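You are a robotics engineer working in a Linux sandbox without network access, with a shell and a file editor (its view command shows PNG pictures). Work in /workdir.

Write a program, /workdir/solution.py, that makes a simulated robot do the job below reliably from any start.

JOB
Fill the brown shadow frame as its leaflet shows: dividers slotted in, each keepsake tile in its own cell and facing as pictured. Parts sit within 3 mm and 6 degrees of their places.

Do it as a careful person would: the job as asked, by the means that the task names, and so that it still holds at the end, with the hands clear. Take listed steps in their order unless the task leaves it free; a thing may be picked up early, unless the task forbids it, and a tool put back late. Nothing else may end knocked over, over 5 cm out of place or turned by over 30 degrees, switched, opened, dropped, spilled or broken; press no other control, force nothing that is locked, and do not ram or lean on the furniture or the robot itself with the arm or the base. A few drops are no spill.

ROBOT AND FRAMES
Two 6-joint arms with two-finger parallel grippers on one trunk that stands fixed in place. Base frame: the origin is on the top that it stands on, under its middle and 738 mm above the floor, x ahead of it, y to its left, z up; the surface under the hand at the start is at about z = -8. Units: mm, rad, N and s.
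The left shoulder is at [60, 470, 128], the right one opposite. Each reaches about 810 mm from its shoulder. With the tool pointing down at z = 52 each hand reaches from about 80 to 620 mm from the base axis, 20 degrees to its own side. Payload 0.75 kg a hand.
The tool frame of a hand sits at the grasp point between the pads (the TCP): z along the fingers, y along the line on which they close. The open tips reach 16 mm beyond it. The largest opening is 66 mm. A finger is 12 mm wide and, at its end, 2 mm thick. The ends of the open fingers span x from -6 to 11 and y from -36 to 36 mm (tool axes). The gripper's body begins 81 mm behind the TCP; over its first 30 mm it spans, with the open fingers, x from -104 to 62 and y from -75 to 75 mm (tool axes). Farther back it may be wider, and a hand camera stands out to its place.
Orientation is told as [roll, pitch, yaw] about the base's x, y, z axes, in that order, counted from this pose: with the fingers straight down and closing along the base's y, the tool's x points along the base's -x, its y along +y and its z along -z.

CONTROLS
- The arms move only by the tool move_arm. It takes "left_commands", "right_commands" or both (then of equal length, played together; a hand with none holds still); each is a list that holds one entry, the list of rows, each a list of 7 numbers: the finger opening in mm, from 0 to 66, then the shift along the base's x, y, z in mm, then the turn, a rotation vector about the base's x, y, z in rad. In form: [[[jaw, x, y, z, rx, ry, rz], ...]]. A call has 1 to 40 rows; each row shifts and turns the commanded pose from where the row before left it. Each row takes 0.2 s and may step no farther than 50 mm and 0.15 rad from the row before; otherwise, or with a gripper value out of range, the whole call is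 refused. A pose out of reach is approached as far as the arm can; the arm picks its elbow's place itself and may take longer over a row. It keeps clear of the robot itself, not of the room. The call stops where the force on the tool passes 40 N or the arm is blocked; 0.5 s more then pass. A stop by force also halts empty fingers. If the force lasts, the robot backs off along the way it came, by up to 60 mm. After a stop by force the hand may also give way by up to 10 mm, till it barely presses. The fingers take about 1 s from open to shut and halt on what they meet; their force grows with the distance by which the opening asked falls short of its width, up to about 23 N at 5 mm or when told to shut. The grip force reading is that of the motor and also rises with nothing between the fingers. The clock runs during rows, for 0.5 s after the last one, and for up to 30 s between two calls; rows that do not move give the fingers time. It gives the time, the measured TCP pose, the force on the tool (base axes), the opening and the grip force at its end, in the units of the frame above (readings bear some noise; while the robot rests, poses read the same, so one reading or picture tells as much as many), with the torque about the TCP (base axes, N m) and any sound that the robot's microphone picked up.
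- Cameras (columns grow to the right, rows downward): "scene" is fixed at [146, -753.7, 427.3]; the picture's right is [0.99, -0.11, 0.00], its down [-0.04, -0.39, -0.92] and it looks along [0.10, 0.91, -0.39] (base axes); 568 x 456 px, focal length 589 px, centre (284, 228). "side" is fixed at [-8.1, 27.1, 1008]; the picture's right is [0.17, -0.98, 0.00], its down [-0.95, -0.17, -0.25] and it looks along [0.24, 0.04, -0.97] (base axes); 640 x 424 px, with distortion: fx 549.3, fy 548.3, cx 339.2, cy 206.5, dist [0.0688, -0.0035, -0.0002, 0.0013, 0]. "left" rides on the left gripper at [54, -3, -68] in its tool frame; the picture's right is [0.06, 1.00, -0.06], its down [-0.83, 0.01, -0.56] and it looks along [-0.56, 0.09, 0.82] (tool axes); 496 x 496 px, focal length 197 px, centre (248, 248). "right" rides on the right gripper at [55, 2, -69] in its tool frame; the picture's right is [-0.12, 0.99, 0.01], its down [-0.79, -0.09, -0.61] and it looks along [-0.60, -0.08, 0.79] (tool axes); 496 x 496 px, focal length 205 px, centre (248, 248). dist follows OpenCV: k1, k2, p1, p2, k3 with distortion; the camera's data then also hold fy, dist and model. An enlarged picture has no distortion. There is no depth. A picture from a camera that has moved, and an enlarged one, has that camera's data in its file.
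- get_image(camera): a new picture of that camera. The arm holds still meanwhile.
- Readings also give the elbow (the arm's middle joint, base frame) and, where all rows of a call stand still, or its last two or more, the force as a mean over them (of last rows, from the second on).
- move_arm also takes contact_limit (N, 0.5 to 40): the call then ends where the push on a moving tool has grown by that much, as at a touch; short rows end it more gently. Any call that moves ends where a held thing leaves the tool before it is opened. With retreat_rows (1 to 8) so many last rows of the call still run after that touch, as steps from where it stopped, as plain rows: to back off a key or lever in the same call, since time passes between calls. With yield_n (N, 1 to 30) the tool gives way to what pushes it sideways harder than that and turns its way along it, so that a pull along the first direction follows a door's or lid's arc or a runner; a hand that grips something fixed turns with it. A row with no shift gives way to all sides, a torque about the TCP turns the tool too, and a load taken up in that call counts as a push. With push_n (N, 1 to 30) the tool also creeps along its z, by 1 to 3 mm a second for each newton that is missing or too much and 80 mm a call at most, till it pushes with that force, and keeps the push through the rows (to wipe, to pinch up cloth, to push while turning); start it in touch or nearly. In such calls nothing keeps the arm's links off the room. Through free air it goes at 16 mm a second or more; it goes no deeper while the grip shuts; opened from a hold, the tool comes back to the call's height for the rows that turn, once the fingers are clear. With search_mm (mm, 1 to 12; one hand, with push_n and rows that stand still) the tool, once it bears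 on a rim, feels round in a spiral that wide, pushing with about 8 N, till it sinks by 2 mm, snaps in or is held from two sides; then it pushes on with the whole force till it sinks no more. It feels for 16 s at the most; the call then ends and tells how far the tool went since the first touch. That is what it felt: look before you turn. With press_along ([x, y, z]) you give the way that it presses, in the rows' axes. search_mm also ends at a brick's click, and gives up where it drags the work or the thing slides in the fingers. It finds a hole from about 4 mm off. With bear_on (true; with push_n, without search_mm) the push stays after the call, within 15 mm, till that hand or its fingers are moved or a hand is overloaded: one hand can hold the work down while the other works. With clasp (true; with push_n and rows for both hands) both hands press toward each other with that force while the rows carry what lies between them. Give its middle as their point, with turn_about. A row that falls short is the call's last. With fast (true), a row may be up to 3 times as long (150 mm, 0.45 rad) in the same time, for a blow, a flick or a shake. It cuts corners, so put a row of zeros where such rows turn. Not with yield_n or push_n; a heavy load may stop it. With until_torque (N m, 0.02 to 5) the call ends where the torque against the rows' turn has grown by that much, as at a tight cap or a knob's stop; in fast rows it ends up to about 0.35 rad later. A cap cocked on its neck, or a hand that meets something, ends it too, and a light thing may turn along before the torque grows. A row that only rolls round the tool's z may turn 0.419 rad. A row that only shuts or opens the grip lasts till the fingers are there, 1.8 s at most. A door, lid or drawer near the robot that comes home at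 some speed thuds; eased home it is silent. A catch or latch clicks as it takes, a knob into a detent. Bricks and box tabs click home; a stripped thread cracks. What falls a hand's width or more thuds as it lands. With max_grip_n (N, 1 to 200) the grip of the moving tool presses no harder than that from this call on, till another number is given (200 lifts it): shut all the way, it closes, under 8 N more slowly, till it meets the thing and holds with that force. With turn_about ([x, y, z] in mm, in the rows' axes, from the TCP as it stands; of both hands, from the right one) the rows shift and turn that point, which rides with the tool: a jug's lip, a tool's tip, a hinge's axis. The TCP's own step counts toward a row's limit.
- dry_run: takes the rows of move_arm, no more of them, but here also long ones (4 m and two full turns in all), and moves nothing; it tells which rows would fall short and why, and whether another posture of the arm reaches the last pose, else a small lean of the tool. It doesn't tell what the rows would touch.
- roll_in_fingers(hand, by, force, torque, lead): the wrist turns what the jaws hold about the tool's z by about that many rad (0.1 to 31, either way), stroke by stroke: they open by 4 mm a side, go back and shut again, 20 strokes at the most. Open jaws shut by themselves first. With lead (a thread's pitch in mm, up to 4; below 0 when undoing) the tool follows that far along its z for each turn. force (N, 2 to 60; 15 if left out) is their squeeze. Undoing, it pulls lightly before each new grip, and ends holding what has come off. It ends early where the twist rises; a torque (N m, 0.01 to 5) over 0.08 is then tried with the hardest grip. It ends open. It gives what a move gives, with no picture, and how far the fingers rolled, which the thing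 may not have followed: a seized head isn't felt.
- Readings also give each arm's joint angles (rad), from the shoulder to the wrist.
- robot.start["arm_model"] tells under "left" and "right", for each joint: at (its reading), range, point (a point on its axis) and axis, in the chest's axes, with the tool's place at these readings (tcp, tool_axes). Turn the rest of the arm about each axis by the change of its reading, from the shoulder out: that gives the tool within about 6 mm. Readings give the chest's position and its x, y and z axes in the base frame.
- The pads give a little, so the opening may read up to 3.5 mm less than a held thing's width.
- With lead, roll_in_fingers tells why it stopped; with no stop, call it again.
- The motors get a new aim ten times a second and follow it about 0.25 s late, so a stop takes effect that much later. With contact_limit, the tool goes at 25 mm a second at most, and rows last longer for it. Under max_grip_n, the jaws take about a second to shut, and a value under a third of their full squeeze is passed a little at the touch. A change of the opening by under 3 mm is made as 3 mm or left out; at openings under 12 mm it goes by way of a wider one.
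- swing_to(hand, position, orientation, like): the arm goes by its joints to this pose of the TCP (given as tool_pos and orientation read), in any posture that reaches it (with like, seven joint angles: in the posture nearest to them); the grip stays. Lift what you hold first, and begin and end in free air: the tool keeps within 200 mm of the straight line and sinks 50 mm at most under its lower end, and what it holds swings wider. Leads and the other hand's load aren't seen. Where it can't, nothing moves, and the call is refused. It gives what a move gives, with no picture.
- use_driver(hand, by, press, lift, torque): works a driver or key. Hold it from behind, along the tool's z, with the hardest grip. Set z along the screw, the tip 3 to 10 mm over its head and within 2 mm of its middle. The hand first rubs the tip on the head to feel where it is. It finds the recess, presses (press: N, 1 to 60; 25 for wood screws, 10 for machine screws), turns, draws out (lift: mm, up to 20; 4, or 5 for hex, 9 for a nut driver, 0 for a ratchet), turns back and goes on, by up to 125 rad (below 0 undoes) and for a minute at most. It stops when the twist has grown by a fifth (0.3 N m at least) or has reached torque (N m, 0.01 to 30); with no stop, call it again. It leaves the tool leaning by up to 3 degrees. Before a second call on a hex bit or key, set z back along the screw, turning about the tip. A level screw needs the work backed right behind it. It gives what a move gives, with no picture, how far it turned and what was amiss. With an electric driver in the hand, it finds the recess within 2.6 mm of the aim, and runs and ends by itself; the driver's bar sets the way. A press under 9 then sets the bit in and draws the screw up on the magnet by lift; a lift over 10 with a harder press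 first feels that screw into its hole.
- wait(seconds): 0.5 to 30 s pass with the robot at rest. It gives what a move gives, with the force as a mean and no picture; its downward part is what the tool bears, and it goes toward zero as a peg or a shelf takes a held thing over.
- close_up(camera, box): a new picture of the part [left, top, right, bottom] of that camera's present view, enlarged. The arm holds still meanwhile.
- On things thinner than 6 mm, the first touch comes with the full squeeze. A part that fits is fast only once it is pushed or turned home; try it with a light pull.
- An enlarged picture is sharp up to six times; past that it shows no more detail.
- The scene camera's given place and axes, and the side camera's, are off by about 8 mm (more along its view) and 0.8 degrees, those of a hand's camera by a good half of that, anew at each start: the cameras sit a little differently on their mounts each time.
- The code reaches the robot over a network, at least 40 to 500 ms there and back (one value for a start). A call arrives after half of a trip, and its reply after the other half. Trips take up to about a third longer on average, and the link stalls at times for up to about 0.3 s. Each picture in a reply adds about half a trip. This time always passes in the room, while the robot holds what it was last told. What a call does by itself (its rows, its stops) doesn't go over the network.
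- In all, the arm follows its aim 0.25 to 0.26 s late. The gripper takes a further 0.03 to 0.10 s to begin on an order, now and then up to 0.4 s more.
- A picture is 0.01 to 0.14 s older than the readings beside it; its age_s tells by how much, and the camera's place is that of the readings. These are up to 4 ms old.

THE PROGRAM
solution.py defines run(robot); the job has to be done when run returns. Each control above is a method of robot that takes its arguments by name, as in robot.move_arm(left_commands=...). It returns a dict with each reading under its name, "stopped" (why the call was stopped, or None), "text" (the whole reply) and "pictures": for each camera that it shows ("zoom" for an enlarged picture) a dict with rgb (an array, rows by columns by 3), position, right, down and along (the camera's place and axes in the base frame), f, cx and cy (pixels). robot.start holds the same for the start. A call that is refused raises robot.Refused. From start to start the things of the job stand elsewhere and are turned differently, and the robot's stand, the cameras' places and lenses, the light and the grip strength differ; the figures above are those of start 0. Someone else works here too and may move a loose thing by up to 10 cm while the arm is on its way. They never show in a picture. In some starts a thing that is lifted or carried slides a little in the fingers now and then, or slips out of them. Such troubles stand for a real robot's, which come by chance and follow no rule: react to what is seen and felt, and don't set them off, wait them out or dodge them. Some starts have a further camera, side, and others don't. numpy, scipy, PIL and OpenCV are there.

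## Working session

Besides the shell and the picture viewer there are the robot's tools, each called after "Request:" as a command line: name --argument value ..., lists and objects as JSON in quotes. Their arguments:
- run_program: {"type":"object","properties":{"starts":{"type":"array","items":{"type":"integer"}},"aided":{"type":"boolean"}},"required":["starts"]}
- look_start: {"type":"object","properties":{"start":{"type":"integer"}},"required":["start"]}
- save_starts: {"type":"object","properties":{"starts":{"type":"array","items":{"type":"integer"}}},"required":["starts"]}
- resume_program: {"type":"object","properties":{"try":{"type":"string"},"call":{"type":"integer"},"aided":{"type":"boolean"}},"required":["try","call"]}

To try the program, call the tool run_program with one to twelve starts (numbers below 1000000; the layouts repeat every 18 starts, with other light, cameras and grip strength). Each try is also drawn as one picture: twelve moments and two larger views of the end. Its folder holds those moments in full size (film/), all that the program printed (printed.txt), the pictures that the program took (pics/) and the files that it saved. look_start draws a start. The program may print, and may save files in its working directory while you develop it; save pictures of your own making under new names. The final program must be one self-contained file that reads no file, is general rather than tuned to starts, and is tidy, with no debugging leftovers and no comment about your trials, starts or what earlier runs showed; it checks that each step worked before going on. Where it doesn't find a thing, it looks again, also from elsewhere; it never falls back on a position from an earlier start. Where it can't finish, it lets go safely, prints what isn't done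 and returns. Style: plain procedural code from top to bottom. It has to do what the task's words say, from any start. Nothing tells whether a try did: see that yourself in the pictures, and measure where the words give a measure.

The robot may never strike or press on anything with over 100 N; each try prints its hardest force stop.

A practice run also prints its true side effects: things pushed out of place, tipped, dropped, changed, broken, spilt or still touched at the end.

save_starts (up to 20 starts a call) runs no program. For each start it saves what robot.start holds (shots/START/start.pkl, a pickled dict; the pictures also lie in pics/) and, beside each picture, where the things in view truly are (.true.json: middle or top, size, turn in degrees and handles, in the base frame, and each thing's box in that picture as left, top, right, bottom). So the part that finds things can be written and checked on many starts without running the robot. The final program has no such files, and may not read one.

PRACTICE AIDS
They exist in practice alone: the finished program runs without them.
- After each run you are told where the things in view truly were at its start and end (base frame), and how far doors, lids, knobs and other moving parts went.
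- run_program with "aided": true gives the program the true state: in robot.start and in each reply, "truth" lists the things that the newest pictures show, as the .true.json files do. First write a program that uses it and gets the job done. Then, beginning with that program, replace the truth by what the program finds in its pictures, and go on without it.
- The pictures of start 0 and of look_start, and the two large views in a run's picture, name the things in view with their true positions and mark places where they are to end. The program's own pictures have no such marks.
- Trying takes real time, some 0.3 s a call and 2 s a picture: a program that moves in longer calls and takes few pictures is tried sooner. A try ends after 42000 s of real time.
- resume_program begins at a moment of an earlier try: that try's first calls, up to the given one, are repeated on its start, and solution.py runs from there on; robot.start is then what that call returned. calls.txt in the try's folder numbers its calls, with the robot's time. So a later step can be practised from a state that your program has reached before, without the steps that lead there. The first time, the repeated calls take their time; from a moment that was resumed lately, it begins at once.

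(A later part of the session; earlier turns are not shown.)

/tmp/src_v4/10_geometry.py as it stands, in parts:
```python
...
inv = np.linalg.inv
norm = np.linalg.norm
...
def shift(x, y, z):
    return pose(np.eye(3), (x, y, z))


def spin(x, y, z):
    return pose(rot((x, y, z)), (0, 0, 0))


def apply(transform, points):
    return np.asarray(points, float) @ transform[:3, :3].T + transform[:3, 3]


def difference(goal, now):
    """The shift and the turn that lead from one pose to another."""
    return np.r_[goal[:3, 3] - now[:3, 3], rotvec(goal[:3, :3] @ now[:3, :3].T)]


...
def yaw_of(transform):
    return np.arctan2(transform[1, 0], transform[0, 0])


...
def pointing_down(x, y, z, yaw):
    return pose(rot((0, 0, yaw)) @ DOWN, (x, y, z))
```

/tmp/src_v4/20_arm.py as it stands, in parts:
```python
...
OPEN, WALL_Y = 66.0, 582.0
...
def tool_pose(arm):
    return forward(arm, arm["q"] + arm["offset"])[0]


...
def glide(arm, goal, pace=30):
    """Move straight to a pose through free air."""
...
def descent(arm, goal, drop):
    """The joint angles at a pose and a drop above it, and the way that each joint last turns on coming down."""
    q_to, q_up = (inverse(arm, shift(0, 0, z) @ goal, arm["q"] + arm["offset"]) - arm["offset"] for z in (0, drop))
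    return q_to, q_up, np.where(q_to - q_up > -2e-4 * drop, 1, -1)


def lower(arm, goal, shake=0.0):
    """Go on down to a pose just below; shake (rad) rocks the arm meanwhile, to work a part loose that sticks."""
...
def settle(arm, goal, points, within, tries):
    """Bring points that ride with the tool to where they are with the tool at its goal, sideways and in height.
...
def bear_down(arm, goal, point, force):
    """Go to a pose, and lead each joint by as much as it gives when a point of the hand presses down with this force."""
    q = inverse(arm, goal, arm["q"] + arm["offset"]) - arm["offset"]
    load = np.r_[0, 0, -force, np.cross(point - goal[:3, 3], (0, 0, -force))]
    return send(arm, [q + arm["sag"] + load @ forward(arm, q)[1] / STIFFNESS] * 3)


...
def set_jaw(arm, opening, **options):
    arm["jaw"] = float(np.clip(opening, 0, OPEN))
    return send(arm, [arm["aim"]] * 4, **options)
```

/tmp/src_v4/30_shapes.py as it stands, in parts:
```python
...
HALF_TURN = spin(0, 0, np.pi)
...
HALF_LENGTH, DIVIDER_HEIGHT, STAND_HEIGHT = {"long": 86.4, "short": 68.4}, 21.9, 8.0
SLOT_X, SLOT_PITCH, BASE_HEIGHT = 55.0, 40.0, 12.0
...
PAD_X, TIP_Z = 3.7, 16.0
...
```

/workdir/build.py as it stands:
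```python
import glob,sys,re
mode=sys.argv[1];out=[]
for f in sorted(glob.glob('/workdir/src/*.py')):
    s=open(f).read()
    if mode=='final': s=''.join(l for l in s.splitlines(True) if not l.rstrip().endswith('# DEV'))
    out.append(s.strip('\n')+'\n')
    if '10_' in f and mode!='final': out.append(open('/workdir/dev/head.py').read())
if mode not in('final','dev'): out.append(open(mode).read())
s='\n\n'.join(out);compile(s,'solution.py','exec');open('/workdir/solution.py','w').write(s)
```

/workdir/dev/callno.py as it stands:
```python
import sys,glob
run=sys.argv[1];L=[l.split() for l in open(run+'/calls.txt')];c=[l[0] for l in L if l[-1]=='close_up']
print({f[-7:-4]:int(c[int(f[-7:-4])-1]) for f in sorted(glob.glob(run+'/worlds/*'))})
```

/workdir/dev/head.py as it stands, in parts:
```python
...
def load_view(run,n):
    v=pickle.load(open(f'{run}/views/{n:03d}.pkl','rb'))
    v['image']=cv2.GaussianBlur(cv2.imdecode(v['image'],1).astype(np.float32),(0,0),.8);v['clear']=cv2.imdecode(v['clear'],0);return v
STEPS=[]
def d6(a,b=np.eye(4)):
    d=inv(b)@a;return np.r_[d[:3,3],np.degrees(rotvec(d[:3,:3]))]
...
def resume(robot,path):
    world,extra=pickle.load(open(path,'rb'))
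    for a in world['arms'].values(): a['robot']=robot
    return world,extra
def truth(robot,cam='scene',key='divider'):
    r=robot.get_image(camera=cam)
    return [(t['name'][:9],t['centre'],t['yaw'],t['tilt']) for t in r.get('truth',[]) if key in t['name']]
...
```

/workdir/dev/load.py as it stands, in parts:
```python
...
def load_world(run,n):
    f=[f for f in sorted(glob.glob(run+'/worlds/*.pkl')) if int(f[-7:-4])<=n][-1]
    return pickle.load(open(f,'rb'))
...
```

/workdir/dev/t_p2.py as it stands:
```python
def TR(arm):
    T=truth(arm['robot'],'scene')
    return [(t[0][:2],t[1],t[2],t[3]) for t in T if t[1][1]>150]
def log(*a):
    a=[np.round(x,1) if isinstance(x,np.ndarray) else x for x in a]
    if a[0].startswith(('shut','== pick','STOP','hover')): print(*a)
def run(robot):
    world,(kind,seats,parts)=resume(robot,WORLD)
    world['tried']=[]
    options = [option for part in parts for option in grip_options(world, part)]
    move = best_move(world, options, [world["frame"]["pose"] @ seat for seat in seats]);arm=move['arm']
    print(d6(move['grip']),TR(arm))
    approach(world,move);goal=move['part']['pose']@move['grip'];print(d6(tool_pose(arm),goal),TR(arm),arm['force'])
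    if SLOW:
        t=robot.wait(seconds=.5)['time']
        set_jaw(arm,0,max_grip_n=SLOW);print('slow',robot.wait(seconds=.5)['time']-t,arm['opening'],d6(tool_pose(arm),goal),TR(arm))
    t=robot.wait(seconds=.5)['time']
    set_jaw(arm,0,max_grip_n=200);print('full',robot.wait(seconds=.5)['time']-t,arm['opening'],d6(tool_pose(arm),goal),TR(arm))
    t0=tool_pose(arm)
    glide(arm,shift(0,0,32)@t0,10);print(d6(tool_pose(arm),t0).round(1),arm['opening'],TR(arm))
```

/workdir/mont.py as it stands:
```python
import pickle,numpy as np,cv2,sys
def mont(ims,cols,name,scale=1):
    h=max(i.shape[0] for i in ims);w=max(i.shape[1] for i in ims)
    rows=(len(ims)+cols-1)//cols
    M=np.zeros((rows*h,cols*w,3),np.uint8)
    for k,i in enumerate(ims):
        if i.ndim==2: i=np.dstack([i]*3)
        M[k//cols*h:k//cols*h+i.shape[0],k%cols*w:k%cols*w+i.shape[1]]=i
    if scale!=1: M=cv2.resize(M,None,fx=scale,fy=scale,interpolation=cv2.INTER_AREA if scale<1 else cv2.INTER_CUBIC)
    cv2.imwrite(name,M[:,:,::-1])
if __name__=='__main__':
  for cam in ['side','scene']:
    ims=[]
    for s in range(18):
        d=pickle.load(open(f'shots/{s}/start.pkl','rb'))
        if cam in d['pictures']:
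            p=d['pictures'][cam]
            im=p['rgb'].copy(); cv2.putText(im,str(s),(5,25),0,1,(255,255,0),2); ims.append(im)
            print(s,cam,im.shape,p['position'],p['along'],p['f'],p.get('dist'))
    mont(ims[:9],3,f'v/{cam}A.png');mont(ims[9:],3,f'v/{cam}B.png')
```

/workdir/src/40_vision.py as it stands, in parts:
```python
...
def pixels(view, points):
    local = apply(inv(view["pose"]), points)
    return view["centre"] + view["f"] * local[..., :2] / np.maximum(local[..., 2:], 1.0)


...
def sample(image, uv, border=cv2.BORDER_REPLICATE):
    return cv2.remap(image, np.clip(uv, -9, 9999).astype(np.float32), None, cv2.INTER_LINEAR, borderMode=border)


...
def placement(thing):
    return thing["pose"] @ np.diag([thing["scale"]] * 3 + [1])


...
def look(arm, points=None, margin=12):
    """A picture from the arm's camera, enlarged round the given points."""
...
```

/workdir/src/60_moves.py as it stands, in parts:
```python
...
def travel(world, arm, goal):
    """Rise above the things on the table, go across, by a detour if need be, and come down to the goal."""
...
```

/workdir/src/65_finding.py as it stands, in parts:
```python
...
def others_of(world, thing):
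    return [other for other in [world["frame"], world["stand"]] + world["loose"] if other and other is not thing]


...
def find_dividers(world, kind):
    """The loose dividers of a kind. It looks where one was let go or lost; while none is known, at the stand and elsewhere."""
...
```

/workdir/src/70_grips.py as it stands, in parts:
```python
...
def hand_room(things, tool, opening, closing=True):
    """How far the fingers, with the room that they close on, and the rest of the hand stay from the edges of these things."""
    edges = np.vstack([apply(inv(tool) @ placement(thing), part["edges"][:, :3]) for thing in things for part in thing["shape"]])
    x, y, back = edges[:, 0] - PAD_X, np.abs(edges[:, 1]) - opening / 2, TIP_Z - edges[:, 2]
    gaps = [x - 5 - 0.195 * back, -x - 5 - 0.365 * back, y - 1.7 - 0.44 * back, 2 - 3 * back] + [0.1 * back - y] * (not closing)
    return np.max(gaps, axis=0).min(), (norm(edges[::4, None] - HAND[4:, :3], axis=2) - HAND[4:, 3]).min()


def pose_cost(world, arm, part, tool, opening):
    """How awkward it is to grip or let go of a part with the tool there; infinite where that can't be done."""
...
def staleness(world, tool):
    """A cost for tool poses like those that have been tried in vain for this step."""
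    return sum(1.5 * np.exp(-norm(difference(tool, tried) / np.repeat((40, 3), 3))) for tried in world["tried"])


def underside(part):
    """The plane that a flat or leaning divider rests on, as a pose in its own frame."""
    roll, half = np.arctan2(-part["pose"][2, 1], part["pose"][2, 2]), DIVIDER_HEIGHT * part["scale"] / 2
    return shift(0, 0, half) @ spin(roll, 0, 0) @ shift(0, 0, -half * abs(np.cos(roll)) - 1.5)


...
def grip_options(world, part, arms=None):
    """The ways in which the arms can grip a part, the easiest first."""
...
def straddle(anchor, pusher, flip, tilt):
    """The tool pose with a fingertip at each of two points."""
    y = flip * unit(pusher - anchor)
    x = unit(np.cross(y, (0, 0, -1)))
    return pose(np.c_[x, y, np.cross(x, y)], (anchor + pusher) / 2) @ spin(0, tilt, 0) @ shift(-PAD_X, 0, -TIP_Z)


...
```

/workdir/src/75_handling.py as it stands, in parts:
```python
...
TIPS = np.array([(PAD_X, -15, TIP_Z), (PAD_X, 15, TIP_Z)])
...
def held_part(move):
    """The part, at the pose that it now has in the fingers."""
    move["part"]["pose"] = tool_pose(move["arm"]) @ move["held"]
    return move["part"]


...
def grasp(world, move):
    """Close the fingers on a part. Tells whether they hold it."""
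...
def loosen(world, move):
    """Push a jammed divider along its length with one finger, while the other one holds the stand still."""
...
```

View /workdir/v/m.png

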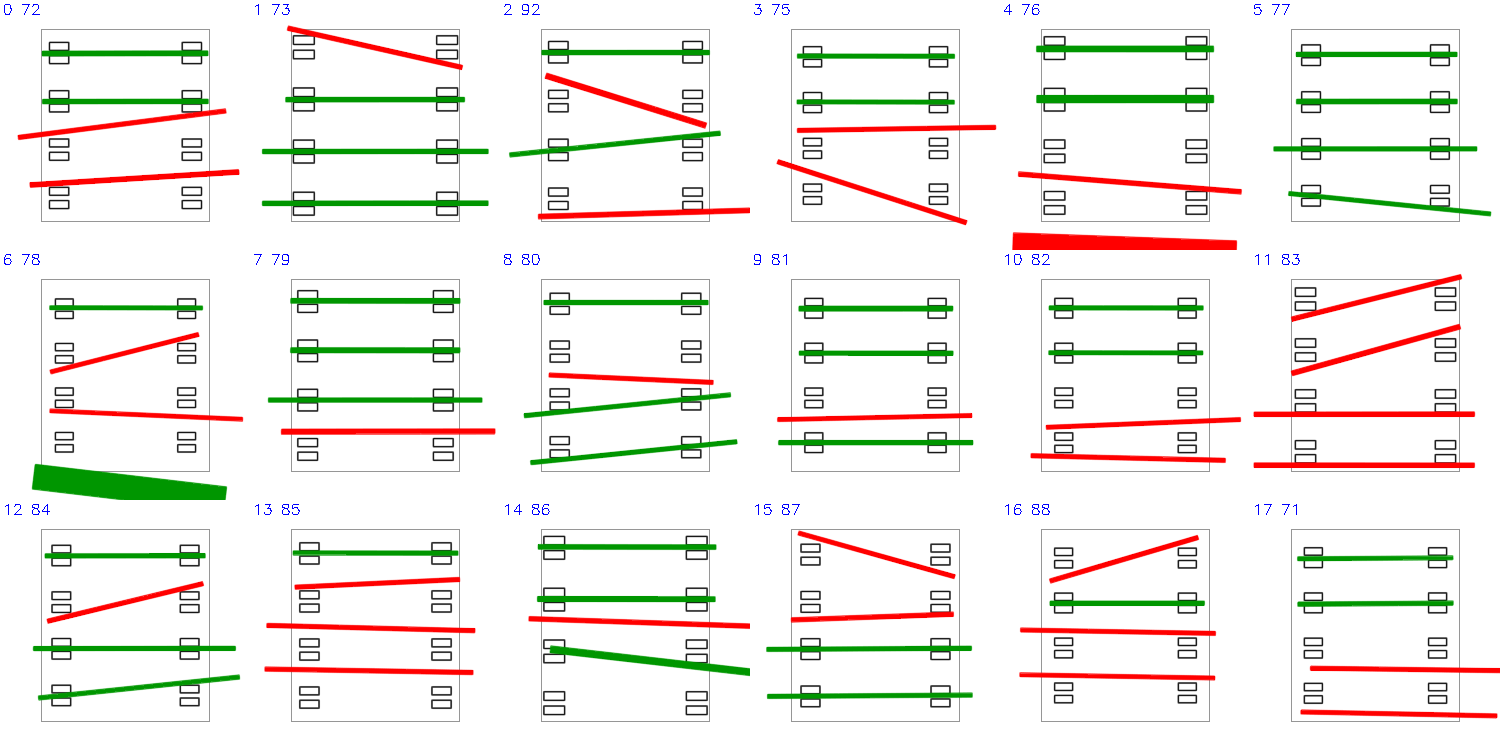

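```bash
cd /workdir && python3 dev/callno.py runs/048_start87 | cut -c1-200; (cat dev/t_p2.py; echo "WORLD='/workdir/runs/048_start72/worlds/031.pkl';SLOW=3") > /tmp/t2.py; python3 build.py /tmp/t2.py; grep -n "max_grip" runs/048_start72/calls.txt | head -3 | cut -c1-300; sed -n 108,116p runs/048_start72/calls.txt | cut -c1-200
```

```text
{'031': 103, '040': 152, '049': 199, '053': 214, '057': 251, '061': 281, '072': 345, '077': 372, '082': 401, '086': 425, '091': 453, '096': 489, '108': 558, '116': 599, '124': 642, '132': 682, '135': 
108 190.9 s close_up
109 194.4 s move_arm
110 197.0 s move_arm
111 198.7 s move_arm
112 200.1 s move_arm
113 202.3 s move_arm
114 202.4 s close_up
115 203.4 s dry_run
116 205.2 s move_arm
```

Request:
resume_program --try "048_start72" --call 103 --aided true

```text
start 72: the program ran to its end; ended at 198 s after 19 calls; force stops 0; side effects: tray long0 is still touched; picture: runs/051_start72/film.png
truly, at the start (base frame, mm): shadow frame middle [232.0, -112.0, 6.0], turned 130.0 degrees; long divider middle [255.0, 340.0, 11.0], turned -110.0 degrees; short divider middle [314.0, 314.0, 11.0], turned 73.0 degrees; long divider middle [295.0, 317.0, 11.0], turned -114.0 degrees; short divider middle [353.0, 302.0, 11.0], turned 73.0 degrees; toy truck tile middle [160.0, 180.0, 10.0], turned 142.0 degrees; thread spool tile middle [314.0, 130.0, 13.0], turned 77.0 degrees; heart tile middle [429.0, -220.0, 9.0], turned -64.0 degrees; star tile middle [345.0, 40.0, 9.0], turned 77.0 degrees; photo block tile middle [304.0, -237.0, 9.0], turned 66.0 degrees; divider stand middle [295.0, 320.0, 0.0], turned -107.0 degrees; frame leaflet middle [553.0, 166.0, 120.0], turned -75.0 degrees; yellow album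 page middle [441.0, -435.0, 11.0], turned -75.0 degrees; title cover middle [355.0, -459.0, 10.0], turned -75.0 degrees
truly, at the end (base frame, mm): shadow frame middle [232.0, -112.0, 6.0], turned 130.0 degrees; long divider middle [252.0, 341.0, 45.0], turned -111.0 degrees; short divider middle [311.0, 314.0, 11.0], turned 72.0 degrees; long divider middle [291.0, 317.0, 2.0], turned -108.0 degrees; short divider middle [350.0, 302.0, 11.0], turned 72.0 degrees; toy truck tile middle [160.0, 180.0, 10.0], turned 142.0 degrees; thread spool tile middle [314.0, 130.0, 13.0], turned 77.0 degrees; heart tile middle [429.0, -220.0, 9.0], turned -64.0 degrees; star tile middle [345.0, 40.0, 9.0], turned 77.0 degrees; photo block tile middle [304.0, -237.0, 9.0], turned 66.0 degrees; divider stand middle [292.0, 320.0, 0.0], turned -108.0 degrees; title cover middle [355.0, -459.0, 10.0], turned -75.0 degrees; pink album page middle [269.0, -482.0, 11.0], turned -75.0 degrees; yellow album page middle [441.0, -435.0, 11.0], turned -75.0 degrees; page rest middle [373.0, -526.0, 0.0], turned -75.0 degrees; frame leaflet middle [553.0, 166.0, 120.0], turned -75.0 degrees
[   0.37   -0.     25.45 -178.6     0.     22.44] [('lo', [255.0, 340.0, 11.0], -110.0, 0), ('sh', [314.0, 314.0, 11.0], 73.0, 0), ('lo', [295.0, 317.0, 11.0], -114.0, 0), ('sh', [353.0, 302.0, 11.0], 73.0, 0), ('di', [295.0, 320.0, 0.0], -107.0, 0)]
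hover 1 0.7 158 [ 1.5  0.3 -0.5 -0.1 -0.1 -0. ]
[-0.09 -1.07  0.03  0.15  0.15  0.21] [('lo', [255.0, 340.0, 11.0], -110.0, 0), ('sh', [314.0, 314.0, 11.0], 73.0, 0), ('lo', [295.0, 317.0, 11.0], -114.0, 0), ('sh', [353.0, 302.0, 11.0], 73.0, 0), ('di', [295.0, 320.0, 0.0], -107.0, 0)] [ 0.6 -0.6  0.3]
slow 3.5 2.7 [-0.39 -2.1   1.54  0.57 -0.17  0.73] [('lo', [252.0, 340.0, 11.0], -111.0, 1), ('sh', [312.0, 314.0, 11.0], 73.0, 4), ('lo', [292.0, 317.0, 2.0], -107.0, 88), ('sh', [350.0, 302.0, 11.0], 73.0, 4), ('di', [293.0, 320.0, 0.0], -107.0, 0)]
full 2.5 2.2 [-0.44 -1.87  1.55  0.61 -0.08  0.22] [('lo', [253.0, 340.0, 11.0], -111.0, 1), ('sh', [312.0, 314.0, 11.0], 73.0, 5), ('lo', [292.0, 317.0, 2.0], -107.0, 89), ('sh', [350.0, 302.0, 11.0], 73.0, 5), ('di', [293.0, 320.0, 0.0], -107.0, 0)]
[ -7.7  -2.  -32.6  -0.1   0.1   0.1] 2.2 [('lo', [252.0, 341.0, 45.0], -111.0, 1), ('sh', [311.0, 314.0, 11.0], 72.0, 0), ('lo', [291.0, 317.0, 2.0], -108.0, 89), ('sh', [350.0, 302.0, 11.0], 72.0, 0), ('di', [292.0, 320.0, 0.0], -108.0, 0)]
```

```bash
cd /workdir && cat > dev/t_p3.py <<'EOF'
def run(robot):
    world,(kind,seats,parts)=resume(robot,'/workdir/runs/048_start72/worlds/031.pkl')
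    arm=world['arms']['left']
    for x,y,yaw in ((255,340,-.3),(200,260,1.2),(300,280,-1.2),(100,260,0.4),(250,60,0),(330,20,1)):
        goal=pointing_down(x,y,110,yaw)
        travel(world,arm,shift(0,0,32)@goal);look(arm)
        n=len(STEPS)
        settle(arm,shift(0,0,19)@goal,TIPS,(1.0,1.5),7)
        a=STEPS[-1][2]
        lower(arm,goal);q_to,_,ways=descent(arm,goal,8)
        print(len(STEPS)-n,ways,'before',(1000*a).round(1),'after',(1000*(q_to-arm['q'])).round(1),'aim-q',(1000*(arm['aim']-arm['q'])).round(1),difference(tool_pose(arm),goal)[:3].round(1))
        set_jaw(arm,50);print('     later',(1000*(q_to-arm['q'])).round(1),difference(tool_pose(arm),goal)[:3].round(1))
EOF
python3 build.py dev/t_p3.py
```

```text
(no output)
```

Request:
resume_program --try "048_start72" --call 103

```text
start 72: the program ran to its end; ended at 255 s after 41 calls; force stops 0; side effects: none; picture: runs/052_start72/film.png
truly, at the start (base frame, mm): shadow frame middle [232.0, -112.0, 6.0], turned 130.0 degrees; long divider middle [255.0, 340.0, 11.0], turned -110.0 degrees; short divider middle [314.0, 314.0, 11.0], turned 73.0 degrees; long divider middle [295.0, 317.0, 11.0], turned -114.0 degrees; short divider middle [353.0, 302.0, 11.0], turned 73.0 degrees; toy truck tile middle [160.0, 180.0, 10.0], turned 142.0 degrees; thread spool tile middle [314.0, 130.0, 13.0], turned 77.0 degrees; heart tile middle [429.0, -220.0, 9.0], turned -64.0 degrees; star tile middle [345.0, 40.0, 9.0], turned 77.0 degrees; photo block tile middle [304.0, -237.0, 9.0], turned 66.0 degrees; divider stand middle [295.0, 320.0, 0.0], turned -107.0 degrees; frame leaflet middle [553.0, 166.0, 120.0], turned -75.0 degrees; yellow album page middle [441.0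, -435.0, 11.0], turned -75.0 degrees; title cover middle [355.0, -459.0, 10.0], turned -75.0 degrees
truly, at the end (base frame, mm): shadow frame middle [232.0, -112.0, 6.0], turned 130.0 degrees; long divider middle [255.0, 340.0, 11.0], turned -110.0 degrees; short divider middle [314.0, 314.0, 11.0], turned 73.0 degrees; long divider middle [295.0, 317.0, 11.0], turned -114.0 degrees; short divider middle [353.0, 302.0, 11.0], turned 73.0 degrees; toy truck tile middle [160.0, 180.0, 10.0], turned 142.0 degrees; thread spool tile middle [314.0, 130.0, 13.0], turned 77.0 degrees; heart tile middle [429.0, -220.0, 9.0], turned -64.0 degrees; star tile middle [345.0, 40.0, 9.0], turned 77.0 degrees; photo block tile middle [304.0, -237.0, 9.0], turned 66.0 degrees; frame leaflet middle [553.0, 166.0, 120.0], turned -75.0 degrees; title cover middle [355.0, -459.0, 10.0], turned -75.0 degrees; pink album page middle [269.0, -482.0, 11.0], turned -75.0 degrees; yellow album page middle [441.0, -435.0, 11.0], turned -75.0 degrees; divider stand middle [295.0, 320.0, 0.0], turned -107.0 degrees; page rest middle [373.0, -526.0, 0.0], turned -75.0 degrees
1 [ 1  1  1  1 -1  1] before [ 1.8 -5.7 -0.3 -3.5 -1.4  2.9] after [-0.2 -3.  -3.1 -3.7 -0.2  2.1] aim-q [ 5.8 17.7  0.8 -2.3 -5.3  8. ] [-1.3  0.  -1.6]
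     later [-0.7 -3.  -3.2 -3.3 -2.3  1.5] [-1.7  0.2 -1.6]
2 [ 1  1  1  1 -1  1] before [-1.5 -2.3  1.8  1.6 -2.1 -0.2] after [-1.7 -3.   3.1  1.3 -2.6  0.6] aim-q [-10.2   1.2  15.4  18.6 -22.4 -18.5] [ 0.1 -0.5  0.1]
     later [-2.  -2.8  2.9  1.3 -2.6  0.2] [-0.  -0.5  0.1]
2 [ 1  1  1  1 -1  1] before [ 2.1  1.4 -1.3 -5.8  3.1  0.9] after [ 2.4  3.8 -2.8 -6.8  3.1  1.8] aim-q [ 15.4  11.6   3.3 -15.   -9.6  20.7] [-0.5 -0.3  0.4]
     later [ 2.4  3.8 -2.8 -6.8  3.1  1.8] [-0.5 -0.3  0.4]
3 [ 1  1  1  1 -1  1] before [ 2.6  3.1  0.5  0.1 -1.8 -0.6] after [ 2.4  3.5 -0.8 -0.3 -0.9 -1.7] aim-q [-10.2  12.4   8.   15.4 -15.  -14.6] [0.4 0.5 0.5]
     later [ 2.3  2.9 -1.  -0.3 -0.  -1.8] [0.4 0.4 0.3]
2 [ 1  1  1  1 -1  1] before [ 0.7  3.  -4.6  1.2  6.4 -3. ] after [ 1.7  2.5 -6.9  1.   6.8 -1.3] aim-q [ 0.7  7.8 -7.7 13.   6.6 -4.3] [ 0.6  0.9 -0.8]
     later [ 1.7  2.5 -6.9  1.   6.8 -1.3] [ 0.6  0.9 -0.8]
2 [ 1  1  1  1 -1  1] before [ 0.3 -1.4  4.8 -0.4 -5.3 -3.9] after [ 0.7  2.7  2.4 -0.3 -2.5 -2.8] aim-q [ -1.8  -7.7  16.6  20.  -18.5  -4. ] [0.3 0.1 2.1]
     later [ 0.7  2.6  2.2 -0.3 -2.2 -2.8] [0.3 0.1 2. ]
```

```bash
cd /workdir && python3 build.py dev && cat > /tmp/q.py <<'EOF'
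exec(open('/workdir/dev/load.py').read())
ims=[]
for run in ('runs/048_start72','runs/048_start87','runs/048_start79'):
    w,_=load_world(run,31)
    X,Y=np.meshgrid(np.arange(650,-150,-2.),np.arange(620,-620,-2.),indexing='ij')
    P=np.stack([X,Y,np.full(X.shape,w['table'])],-1);acc=np.zeros(P.shape);best=np.full(X.shape,1e9)
    for n in range(1,9):
        v=load_view(run,n);u=pixels(v,P);ok=(sample(v['clear'].astype(np.float32),u)>.9)&(u.min(-1)>0)&(u.max(-1)<495)
        d=norm(P-v['pose'][:3,3],axis=-1)+~ok*1e10;m=d<best;acc[m]=sample(v['image'],u)[m];best[m]=d[m]
    im=acc.astype(np.uint8)
    for x in range(0,600,100): cv2.line(im,(0,(650-x)//2),(619,(650-x)//2),(0,255,0))
    for y in range(-600,601,100): cv2.line(im,((620-y)//2,0),((620-y)//2,399),(0,255,0) if y else (255,0,0))
    ims.append(im)
mont(ims,2,'v/m.png')
EOF
python3 /tmp/q.py
```

```text
(no output)
```

View /workdir/v/m.png

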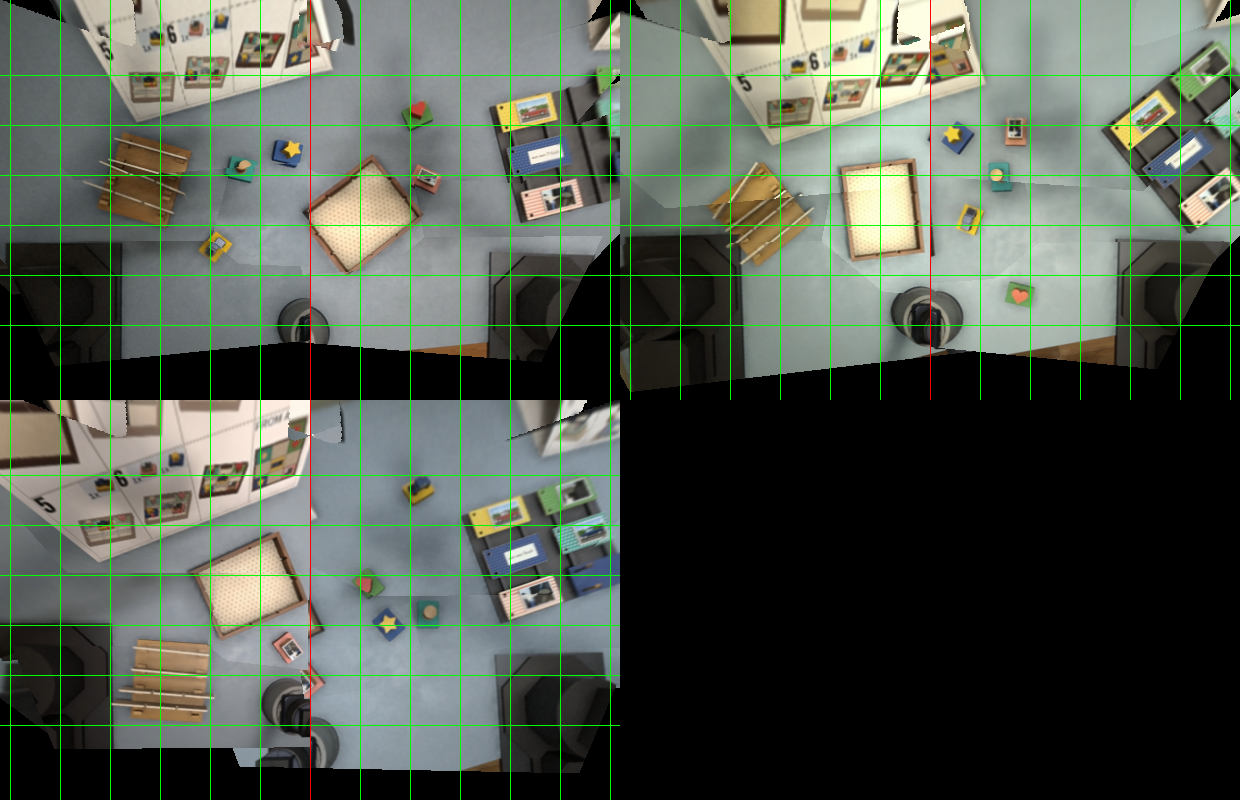

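```bash
cd /workdir && cp -r src /tmp/src_v5 && cat > dev/t_p4.py <<'EOF'
def TR(arm):
    T=truth(arm['robot'],'left')
    return [(t[0][:2],t[1],t[2],t[3]) for t in T if t[1][1]>150 and t[0][0]!='s']
def log(*a):
    a=[np.round(x,1) if isinstance(x,np.ndarray) else x for x in a]
    if a[0].startswith(('shut','== pick','STOP','hover')): print(*a)
def run(robot):
    world,(kind,seats,parts)=resume(robot,'/workdir/runs/048_start72/worlds/044.pkl')
    world['tried']=[]
    move=grip_options(world,parts[0])[0];arm=move['arm']
    grasp(world,move);print(TR(arm),arm['force'])
    tool=tool_pose(arm);part=held_part(move)
    plans=[]
    for side in (-1,1):
        axes=shift(*apply(tool,(PAD_X,0,TIP_Z)))@spin(0,0,yaw_of(part['pose']))@shift(0,-side*move['width']/2,0)
        plans.append([axes@spin(side*r,0,0)@inv(axes)@tool for r in np.linspace(0,.5,7)])
    c=[pose_cost(world,arm,part,p[-1],move['width']) for p in plans];print(c)
    for goal in plans[int(np.argmin(c))]:
        bear_down(arm,goal,goal[:3,3],5);print(d6(tool_pose(arm),goal).round(1),arm['opening'],arm['force'],TR(arm))
    glide(arm,shift(0,0,32)@goal,10);print(arm['opening'],TR(arm))
EOF
python3 build.py dev/t_p4.py
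```

```text
(no output)
```

Request:
resume_program --try "048_start72" --call 165 --aided true

```text
start 72: the program ran to its end; ended at 330 s after 27 calls; force stops 0; side effects: the hand isn't clear of tray long1; picture: runs/053_start72/film.png
truly, at the start (base frame, mm): shadow frame middle [232.0, -112.0, 6.0], turned 130.0 degrees; long divider middle [255.0, 340.0, 11.0], turned -110.0 degrees; short divider middle [314.0, 314.0, 11.0], turned 73.0 degrees; long divider middle [295.0, 317.0, 11.0], turned -114.0 degrees; short divider middle [353.0, 302.0, 11.0], turned 73.0 degrees; toy truck tile middle [160.0, 180.0, 10.0], turned 142.0 degrees; thread spool tile middle [314.0, 130.0, 13.0], turned 77.0 degrees; heart tile middle [429.0, -220.0, 9.0], turned -64.0 degrees; star tile middle [345.0, 40.0, 9.0], turned 77.0 degrees; photo block tile middle [304.0, -237.0, 9.0], turned 66.0 degrees; divider stand middle [295.0, 320.0, 0.0], turned -107.0 degrees; frame leaflet middle [553.0, 166.0, 120.0], turned -75.0 degrees; yellow album page middle [441.0, -435.0, 11.0], turned -75.0 degrees; title cover middle [355.0, -459.0, 10.0], turned -75.0 degrees
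truly, at the end (base frame, mm): shadow frame middle [231.0, -112.0, 6.0], turned 129.0 degrees; long divider middle [249.0, -97.0, 8.0], turned -51.0 degrees; short divider middle [305.0, 317.0, 11.0], turned 71.0 degrees; long divider middle [285.0, 320.0, 3.0], turned -109.0 degrees; short divider middle [342.0, 305.0, 11.0], turned 71.0 degrees; toy truck tile middle [160.0, 180.0, 10.0], turned 142.0 degrees; thread spool tile middle [314.0, 130.0, 13.0], turned 77.0 degrees; heart tile middle [429.0, -220.0, 9.0], turned -64.0 degrees; star tile middle [345.0, 40.0, 9.0], turned 77.0 degrees; photo block tile middle [304.0, -237.0, 9.0], turned 66.0 degrees; divider stand middle [286.0, 323.0, 0.0], turned -109.0 degrees; frame leaflet middle [553.0, 166.0, 120.0], turned -75.0 degrees; title cover middle [355.0, -459.0, 10.0], turned -75.0 degrees; pink album page middle [269.0, -482.0, 11.0], turned -75.0 degrees; yellow album page middle [441.0, -435.0, 11.0], turned -75.0 degrees; page rest middle [373.0, -526.0, 0.0], turned -75.0 degrees
hover 1 0.99 95 [-0.1 -0.4  0.1  0.   0.1  0. ]
shut 21.3 22.1 [ 0.4 -1.4  1.2  0.   0.  -0. ]
[('lo', [291.0, 317.0, 2.0], -108.0, 89), ('di', [292.0, 321.0, 0.0], -108.0, 0)] [0.9 0.2 0.8]
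[np.float64(1.2879333044037937), np.float64(0.5280359375002963)]
[ 0. -0.  0. -0.  0.  0.] 21.3 [-0.4 -0.4  0.7] [('lo', [291.0, 317.0, 2.0], -108.0, 89), ('di', [292.0, 321.0, 0.0], -108.0, 0)]
[ 0.2 -4.4  1.4  0.3  0.5  0.9] 21.3 [-2.   1.1  1.1] [('lo', [289.0, 319.0, 3.0], -109.0, 86), ('di', [290.0, 322.0, 0.0], -109.0, 0)]
[ 0.7 -4.   2.3  0.4  0.6  0.5] 21.1 [-0.9  1.4 -1.2] [('lo', [289.0, 319.0, 3.0], -109.0, 87), ('di', [290.0, 322.0, 0.0], -109.0, 0)]
[ 0.8 -3.1  3.7  0.3  0.7  0.2] 20.8 [-2.5  2.1  0.1] [('lo', [289.0, 319.0, 3.0], -108.0, 88), ('di', [290.0, 322.0, 0.0], -108.0, 0)]
[ 1.2 -2.8  3.8  0.2  0.8  0.1] 20.2 [-2.   1.5  0. ] [('lo', [290.0, 319.0, 3.0], -108.0, 89), ('di', [291.0, 322.0, 0.0], -108.0, 0)]
[ 0.9 -0.3  1.7 -0.2  0.6 -0.1] 13.2 [-0.8  1.3  3.3] [('lo', [288.0, 319.0, 3.0], -108.0, 91), ('di', [289.0, 322.0, 0.0], -108.0, 0)]
[ 0.5  0.8  0.8 -0.7  0.7 -0.3] 5.1 [0.6 0.8 5. ] [('lo', [285.0, 320.0, 2.0], -109.0, 90), ('di', [286.0, 323.0, 0.0], -109.0, 0)]
STOP stopped in row 1 (left hand): the held thing left the tool; the commanded pose is now the measured one []
0.0 [('lo', [285.0, 320.0, 3.0], -109.0, 90), ('di', [286.0, 323.0, 0.0], -109.0, 0)]
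```

```bash
cd /workdir && cat > dev/t_p5.py <<'EOF'
def TR(arm):
    T=truth(arm['robot'],'left')
    return [(t[0][:2],t[1],t[2],t[3]) for t in T if t[1][1]>150 and t[0][0]!='s']
def log(*a):
    a=[np.round(x,1) if isinstance(x,np.ndarray) else x for x in a]
    if a[0].startswith(('shut','== pick','STOP','hover','  stroke','  eased','  up','  divider','  stays')): print(*a)
def plan_flat(world,part):
    plans, neighbours = [], [thing for thing in others_of(world, part) if thing is not world["stand"]]
    arm=world['arms']['left']
    for turn, side, flip in itertools.product((np.eye(4),HALF_TURN), (-1, 1), (-1, 1)):
        end=part['pose']@underside(part)@turn@shift(HALF_LENGTH[part['kind']]*part['scale'],0,0)
        reach=abs((inv(placement(world['stand']))@end)[0,3])
        brace = max((SLOT_X - 10 - reach) * part["scale"], -55)
        anchor = apply(end, (brace, 17 * side, 1))
        pushers = apply(end, np.linspace((8, 0, -5), (brace + 15, 0, 9), max(2, int(-brace / 5))))
        steps = [(straddle(anchor, pusher, flip, -0.085), norm(pusher - anchor)) for pusher in pushers]
        cost = sum(pose_cost(world, arm, part, tool, -OPEN) + max(0, 6 - hand_room(neighbours, tool, span, False)[0]) ** 2
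                   for tool, span in (steps[0], steps[-1])) + staleness(world, steps[0][0])
        if np.isfinite(cost):
            steps = [(inv(part["pose"]) @ tool, span) for tool, span in steps]
            plans.append(dict(arm=arm, part=part, grip=steps[0][0], opening=steps[0][1], edgewise=True, cost=cost,
                              steps=steps, anchor=apply(inv(part["pose"]), anchor)))
    return plans
def run(robot):
    world,(kind,seats,parts)=resume(robot,'/workdir/runs/048_start72/worlds/044.pkl')
    world['tried']=[]
    P=plan_flat(world,parts[0]);print([round(p['cost'],1) for p in P])
    loosen(world,min(P,key=lambda p:p['cost']))
    parts=find_dividers(world,kind)
    move=grip_options(world,parts[0])[0];arm=move['arm'];print(d6(move['grip']))
    grasp(world,move);t0=tool_pose(arm)
    for z in (10,32):
        glide(arm,shift(0,0,z)@t0,10);print(z,arm['opening'],TR(arm))
EOF
python3 build.py dev/t_p5.py
```

```text
(no output)
```

Request:
resume_program --try "048_start72" --call 165 --aided true

```text
start 72: the program ran to its end; ended at 381 s after 58 calls; force stops 0; side effects: tray long1 is still touched; picture: runs/054_start72/film.png
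truly, at the start (base frame, mm): shadow frame middle [232.0, -112.0, 6.0], turned 130.0 degrees; long divider middle [255.0, 340.0, 11.0], turned -110.0 degrees; short divider middle [314.0, 314.0, 11.0], turned 73.0 degrees; long divider middle [295.0, 317.0, 11.0], turned -114.0 degrees; short divider middle [353.0, 302.0, 11.0], turned 73.0 degrees; toy truck tile middle [160.0, 180.0, 10.0], turned 142.0 degrees; thread spool tile middle [314.0, 130.0, 13.0], turned 77.0 degrees; heart tile middle [429.0, -220.0, 9.0], turned -64.0 degrees; star tile middle [345.0, 40.0, 9.0], turned 77.0 degrees; photo block tile middle [304.0, -237.0, 9.0], turned 66.0 degrees; divider stand middle [295.0, 320.0, 0.0], turned -107.0 degrees; frame leaflet middle [553.0, 166.0, 120.0], turned -75.0 degrees; yellow album page middle [441.0, -435.0, 11.0], turned -75.0 degrees; title cover middle [355.0, -459.0, 10.0], turned -75.0 degrees
truly, at the end (base frame, mm): shadow frame middle [231.0, -112.0, 6.0], turned 129.0 degrees; long divider middle [249.0, -97.0, 8.0], turned -51.0 degrees; short divider middle [307.0, 309.0, 11.0], turned 69.0 degrees; long divider middle [282.0, 300.0, 19.0], turned -111.0 degrees; short divider middle [345.0, 295.0, 11.0], turned 69.0 degrees; toy truck tile middle [160.0, 180.0, 10.0], turned 142.0 degrees; thread spool tile middle [314.0, 130.0, 13.0], turned 77.0 degrees; heart tile middle [429.0, -220.0, 9.0], turned -64.0 degrees; star tile middle [345.0, 40.0, 9.0], turned 77.0 degrees; photo block tile middle [304.0, -237.0, 9.0], turned 66.0 degrees; divider stand middle [288.0, 316.0, 0.0], turned -111.0 degrees; title cover middle [355.0, -459.0, 10.0], turned -75.0 degrees; pink album page middle [269.0, -482.0, 11.0], turned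 -75.0 degrees; frame leaflet middle [553.0, 166.0, 120.0], turned -75.0 degrees; yellow album page middle [441.0, -435.0, 11.0], turned -75.0 degrees; page rest middle [373.0, -526.0, 0.0], turned -75.0 degrees
8), np.float64(1.9), np.float64(2.5), np.float64(185.3), np.float64(193.2)]
== pick stroke left 0.8 [48.5  0.4 28. ] 7
hover 1 0.71 167 [-0.1 -0.3  0.5  0.1  0.   0. ]
  stroke 8 [-0.2 -0.4  1.4] 50 50.2 [ 1.1 -0.8  0.8 -0.1 -0.1  0.2] [('lo', [292.0, 317.0, 2.0], -108.0, 89), ('di', [293.0, 320.0, 0.0], -108.0, 0)]
  stroke 15 [ 0.2 -0.3  7.7] 50 50.5 [ 1.1 -0.6  1.1 -0.2  0.   0. ] [('lo', [292.0, 317.0, 2.0], -108.0, 89), ('di', [293.0, 320.0, 0.0], -108.0, 0)]
  stroke 20 [ 0.3 -1.3 15.1] 50 50.5 [ 1.2 -0.5  1.1 -0.2 -0.   0. ] [('lo', [292.0, 317.0, 2.0], -108.0, 89), ('di', [293.0, 320.0, 0.0], -108.0, 0)]
  stroke 22 [ 1.9 -0.9 14. ] 50 50.5 [ 1.1 -0.5  1.2 -0.2 -0.   0.2] [('lo', [292.0, 317.0, 2.0], -108.0, 89), ('di', [293.0, 320.0, 0.0], -108.0, 0)]
  stroke 25 [ 0.6 -1.7 17.5] 45 44.8 [ 1.5  0.7  1.   0.2 -0.1 -0. ] [('lo', [293.0, 318.0, 2.0], -108.0, 90), ('di', [294.0, 322.0, 0.0], -108.0, 0)]
  stroke 26 [ 2.5 -0.3 16.6] 40 43.5 [ 2.4  1.4  1.2  0.4 -0.2 -1.2] [('lo', [290.0, 317.0, 2.0], -110.0, 90), ('di', [291.0, 320.0, 0.0], -110.0, 0)]
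  stroke 27 [ 1.  -0.8 24.1] 35 34.8 [ 2.1  0.3  1.   0.3  0.2 -0.7] [('lo', [285.0, 309.0, 2.0], -112.0, 90), ('di', [290.0, 321.0, 0.0], -112.0, 0)]
  stroke 25 [ 3.9 -0.9 15.2] 31 30.2 [ 2.  -0.5  0.6  0.4  0.2 -0.4] [('lo', [283.0, 304.0, 2.0], -112.0, 90), ('di', [290.0, 321.0, 0.0], -112.0, 0)]
  stroke 27 [ 6.2 -1.9 15. ] 27 26.7 [ 1.6 -1.6  0.4  0.9  0.2 -0.3] [('lo', [283.0, 304.0, 2.0], -112.0, 90), ('di', [290.0, 321.0, 0.0], -112.0, 0)]
  stroke 29 [ 3.7 -1.9 20. ] 24 22.4 [ 1.4 -2.5 -0.3  1.2  0.2 -0.5] [('lo', [283.0, 305.0, 2.0], -112.0, 90), ('di', [290.0, 322.0, 0.0], -112.0, 0)]
  stroke end [ 3.7 -1.9 20. ] 22.4 [('lo', [283.0, 305.0, 2.0], -112.0, 90), ('di', [290.0, 322.0, 0.0], -112.0, 0)]
  eased [-0.7  0.   2.2] [-2.2 -1.9 -0.6  0.6 -1.2  0.1] [('lo', [285.0, 302.0, 2.0], -112.0, 90), ('di', [292.0, 319.0, 0.0], -112.0, 0)]
  up [('lo', [283.0, 301.0, 2.0], -112.0, 90), ('di', [290.0, 318.0, 0.0], -112.0, 0)]
  divider long True 46 0.97 306 [289.2 298.1   2.2]
  divider short False 41 0.91 377 [315.1 306.2  12.6]
  divider short False 33 0.74 356 [353.1 290.5  12.4]
[-76.54 -12.33  10.82 -89.1    0.     0.  ]
hover 5 1.0 115 [-0.6  0.3 -0.2  0.   0.  -0.1]
shut 21.3 22.1 [-0.6 -1.1  1.3  0.  -0.  -0. ]
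10 21.3 [('lo', [282.0, 302.0, 7.0], -112.0, 90), ('di', [288.0, 319.0, 4.0], -112.0, 3)]
32 21.3 [('lo', [282.0, 300.0, 19.0], -111.0, 90), ('di', [288.0, 316.0, 0.0], -111.0, 0)]
```

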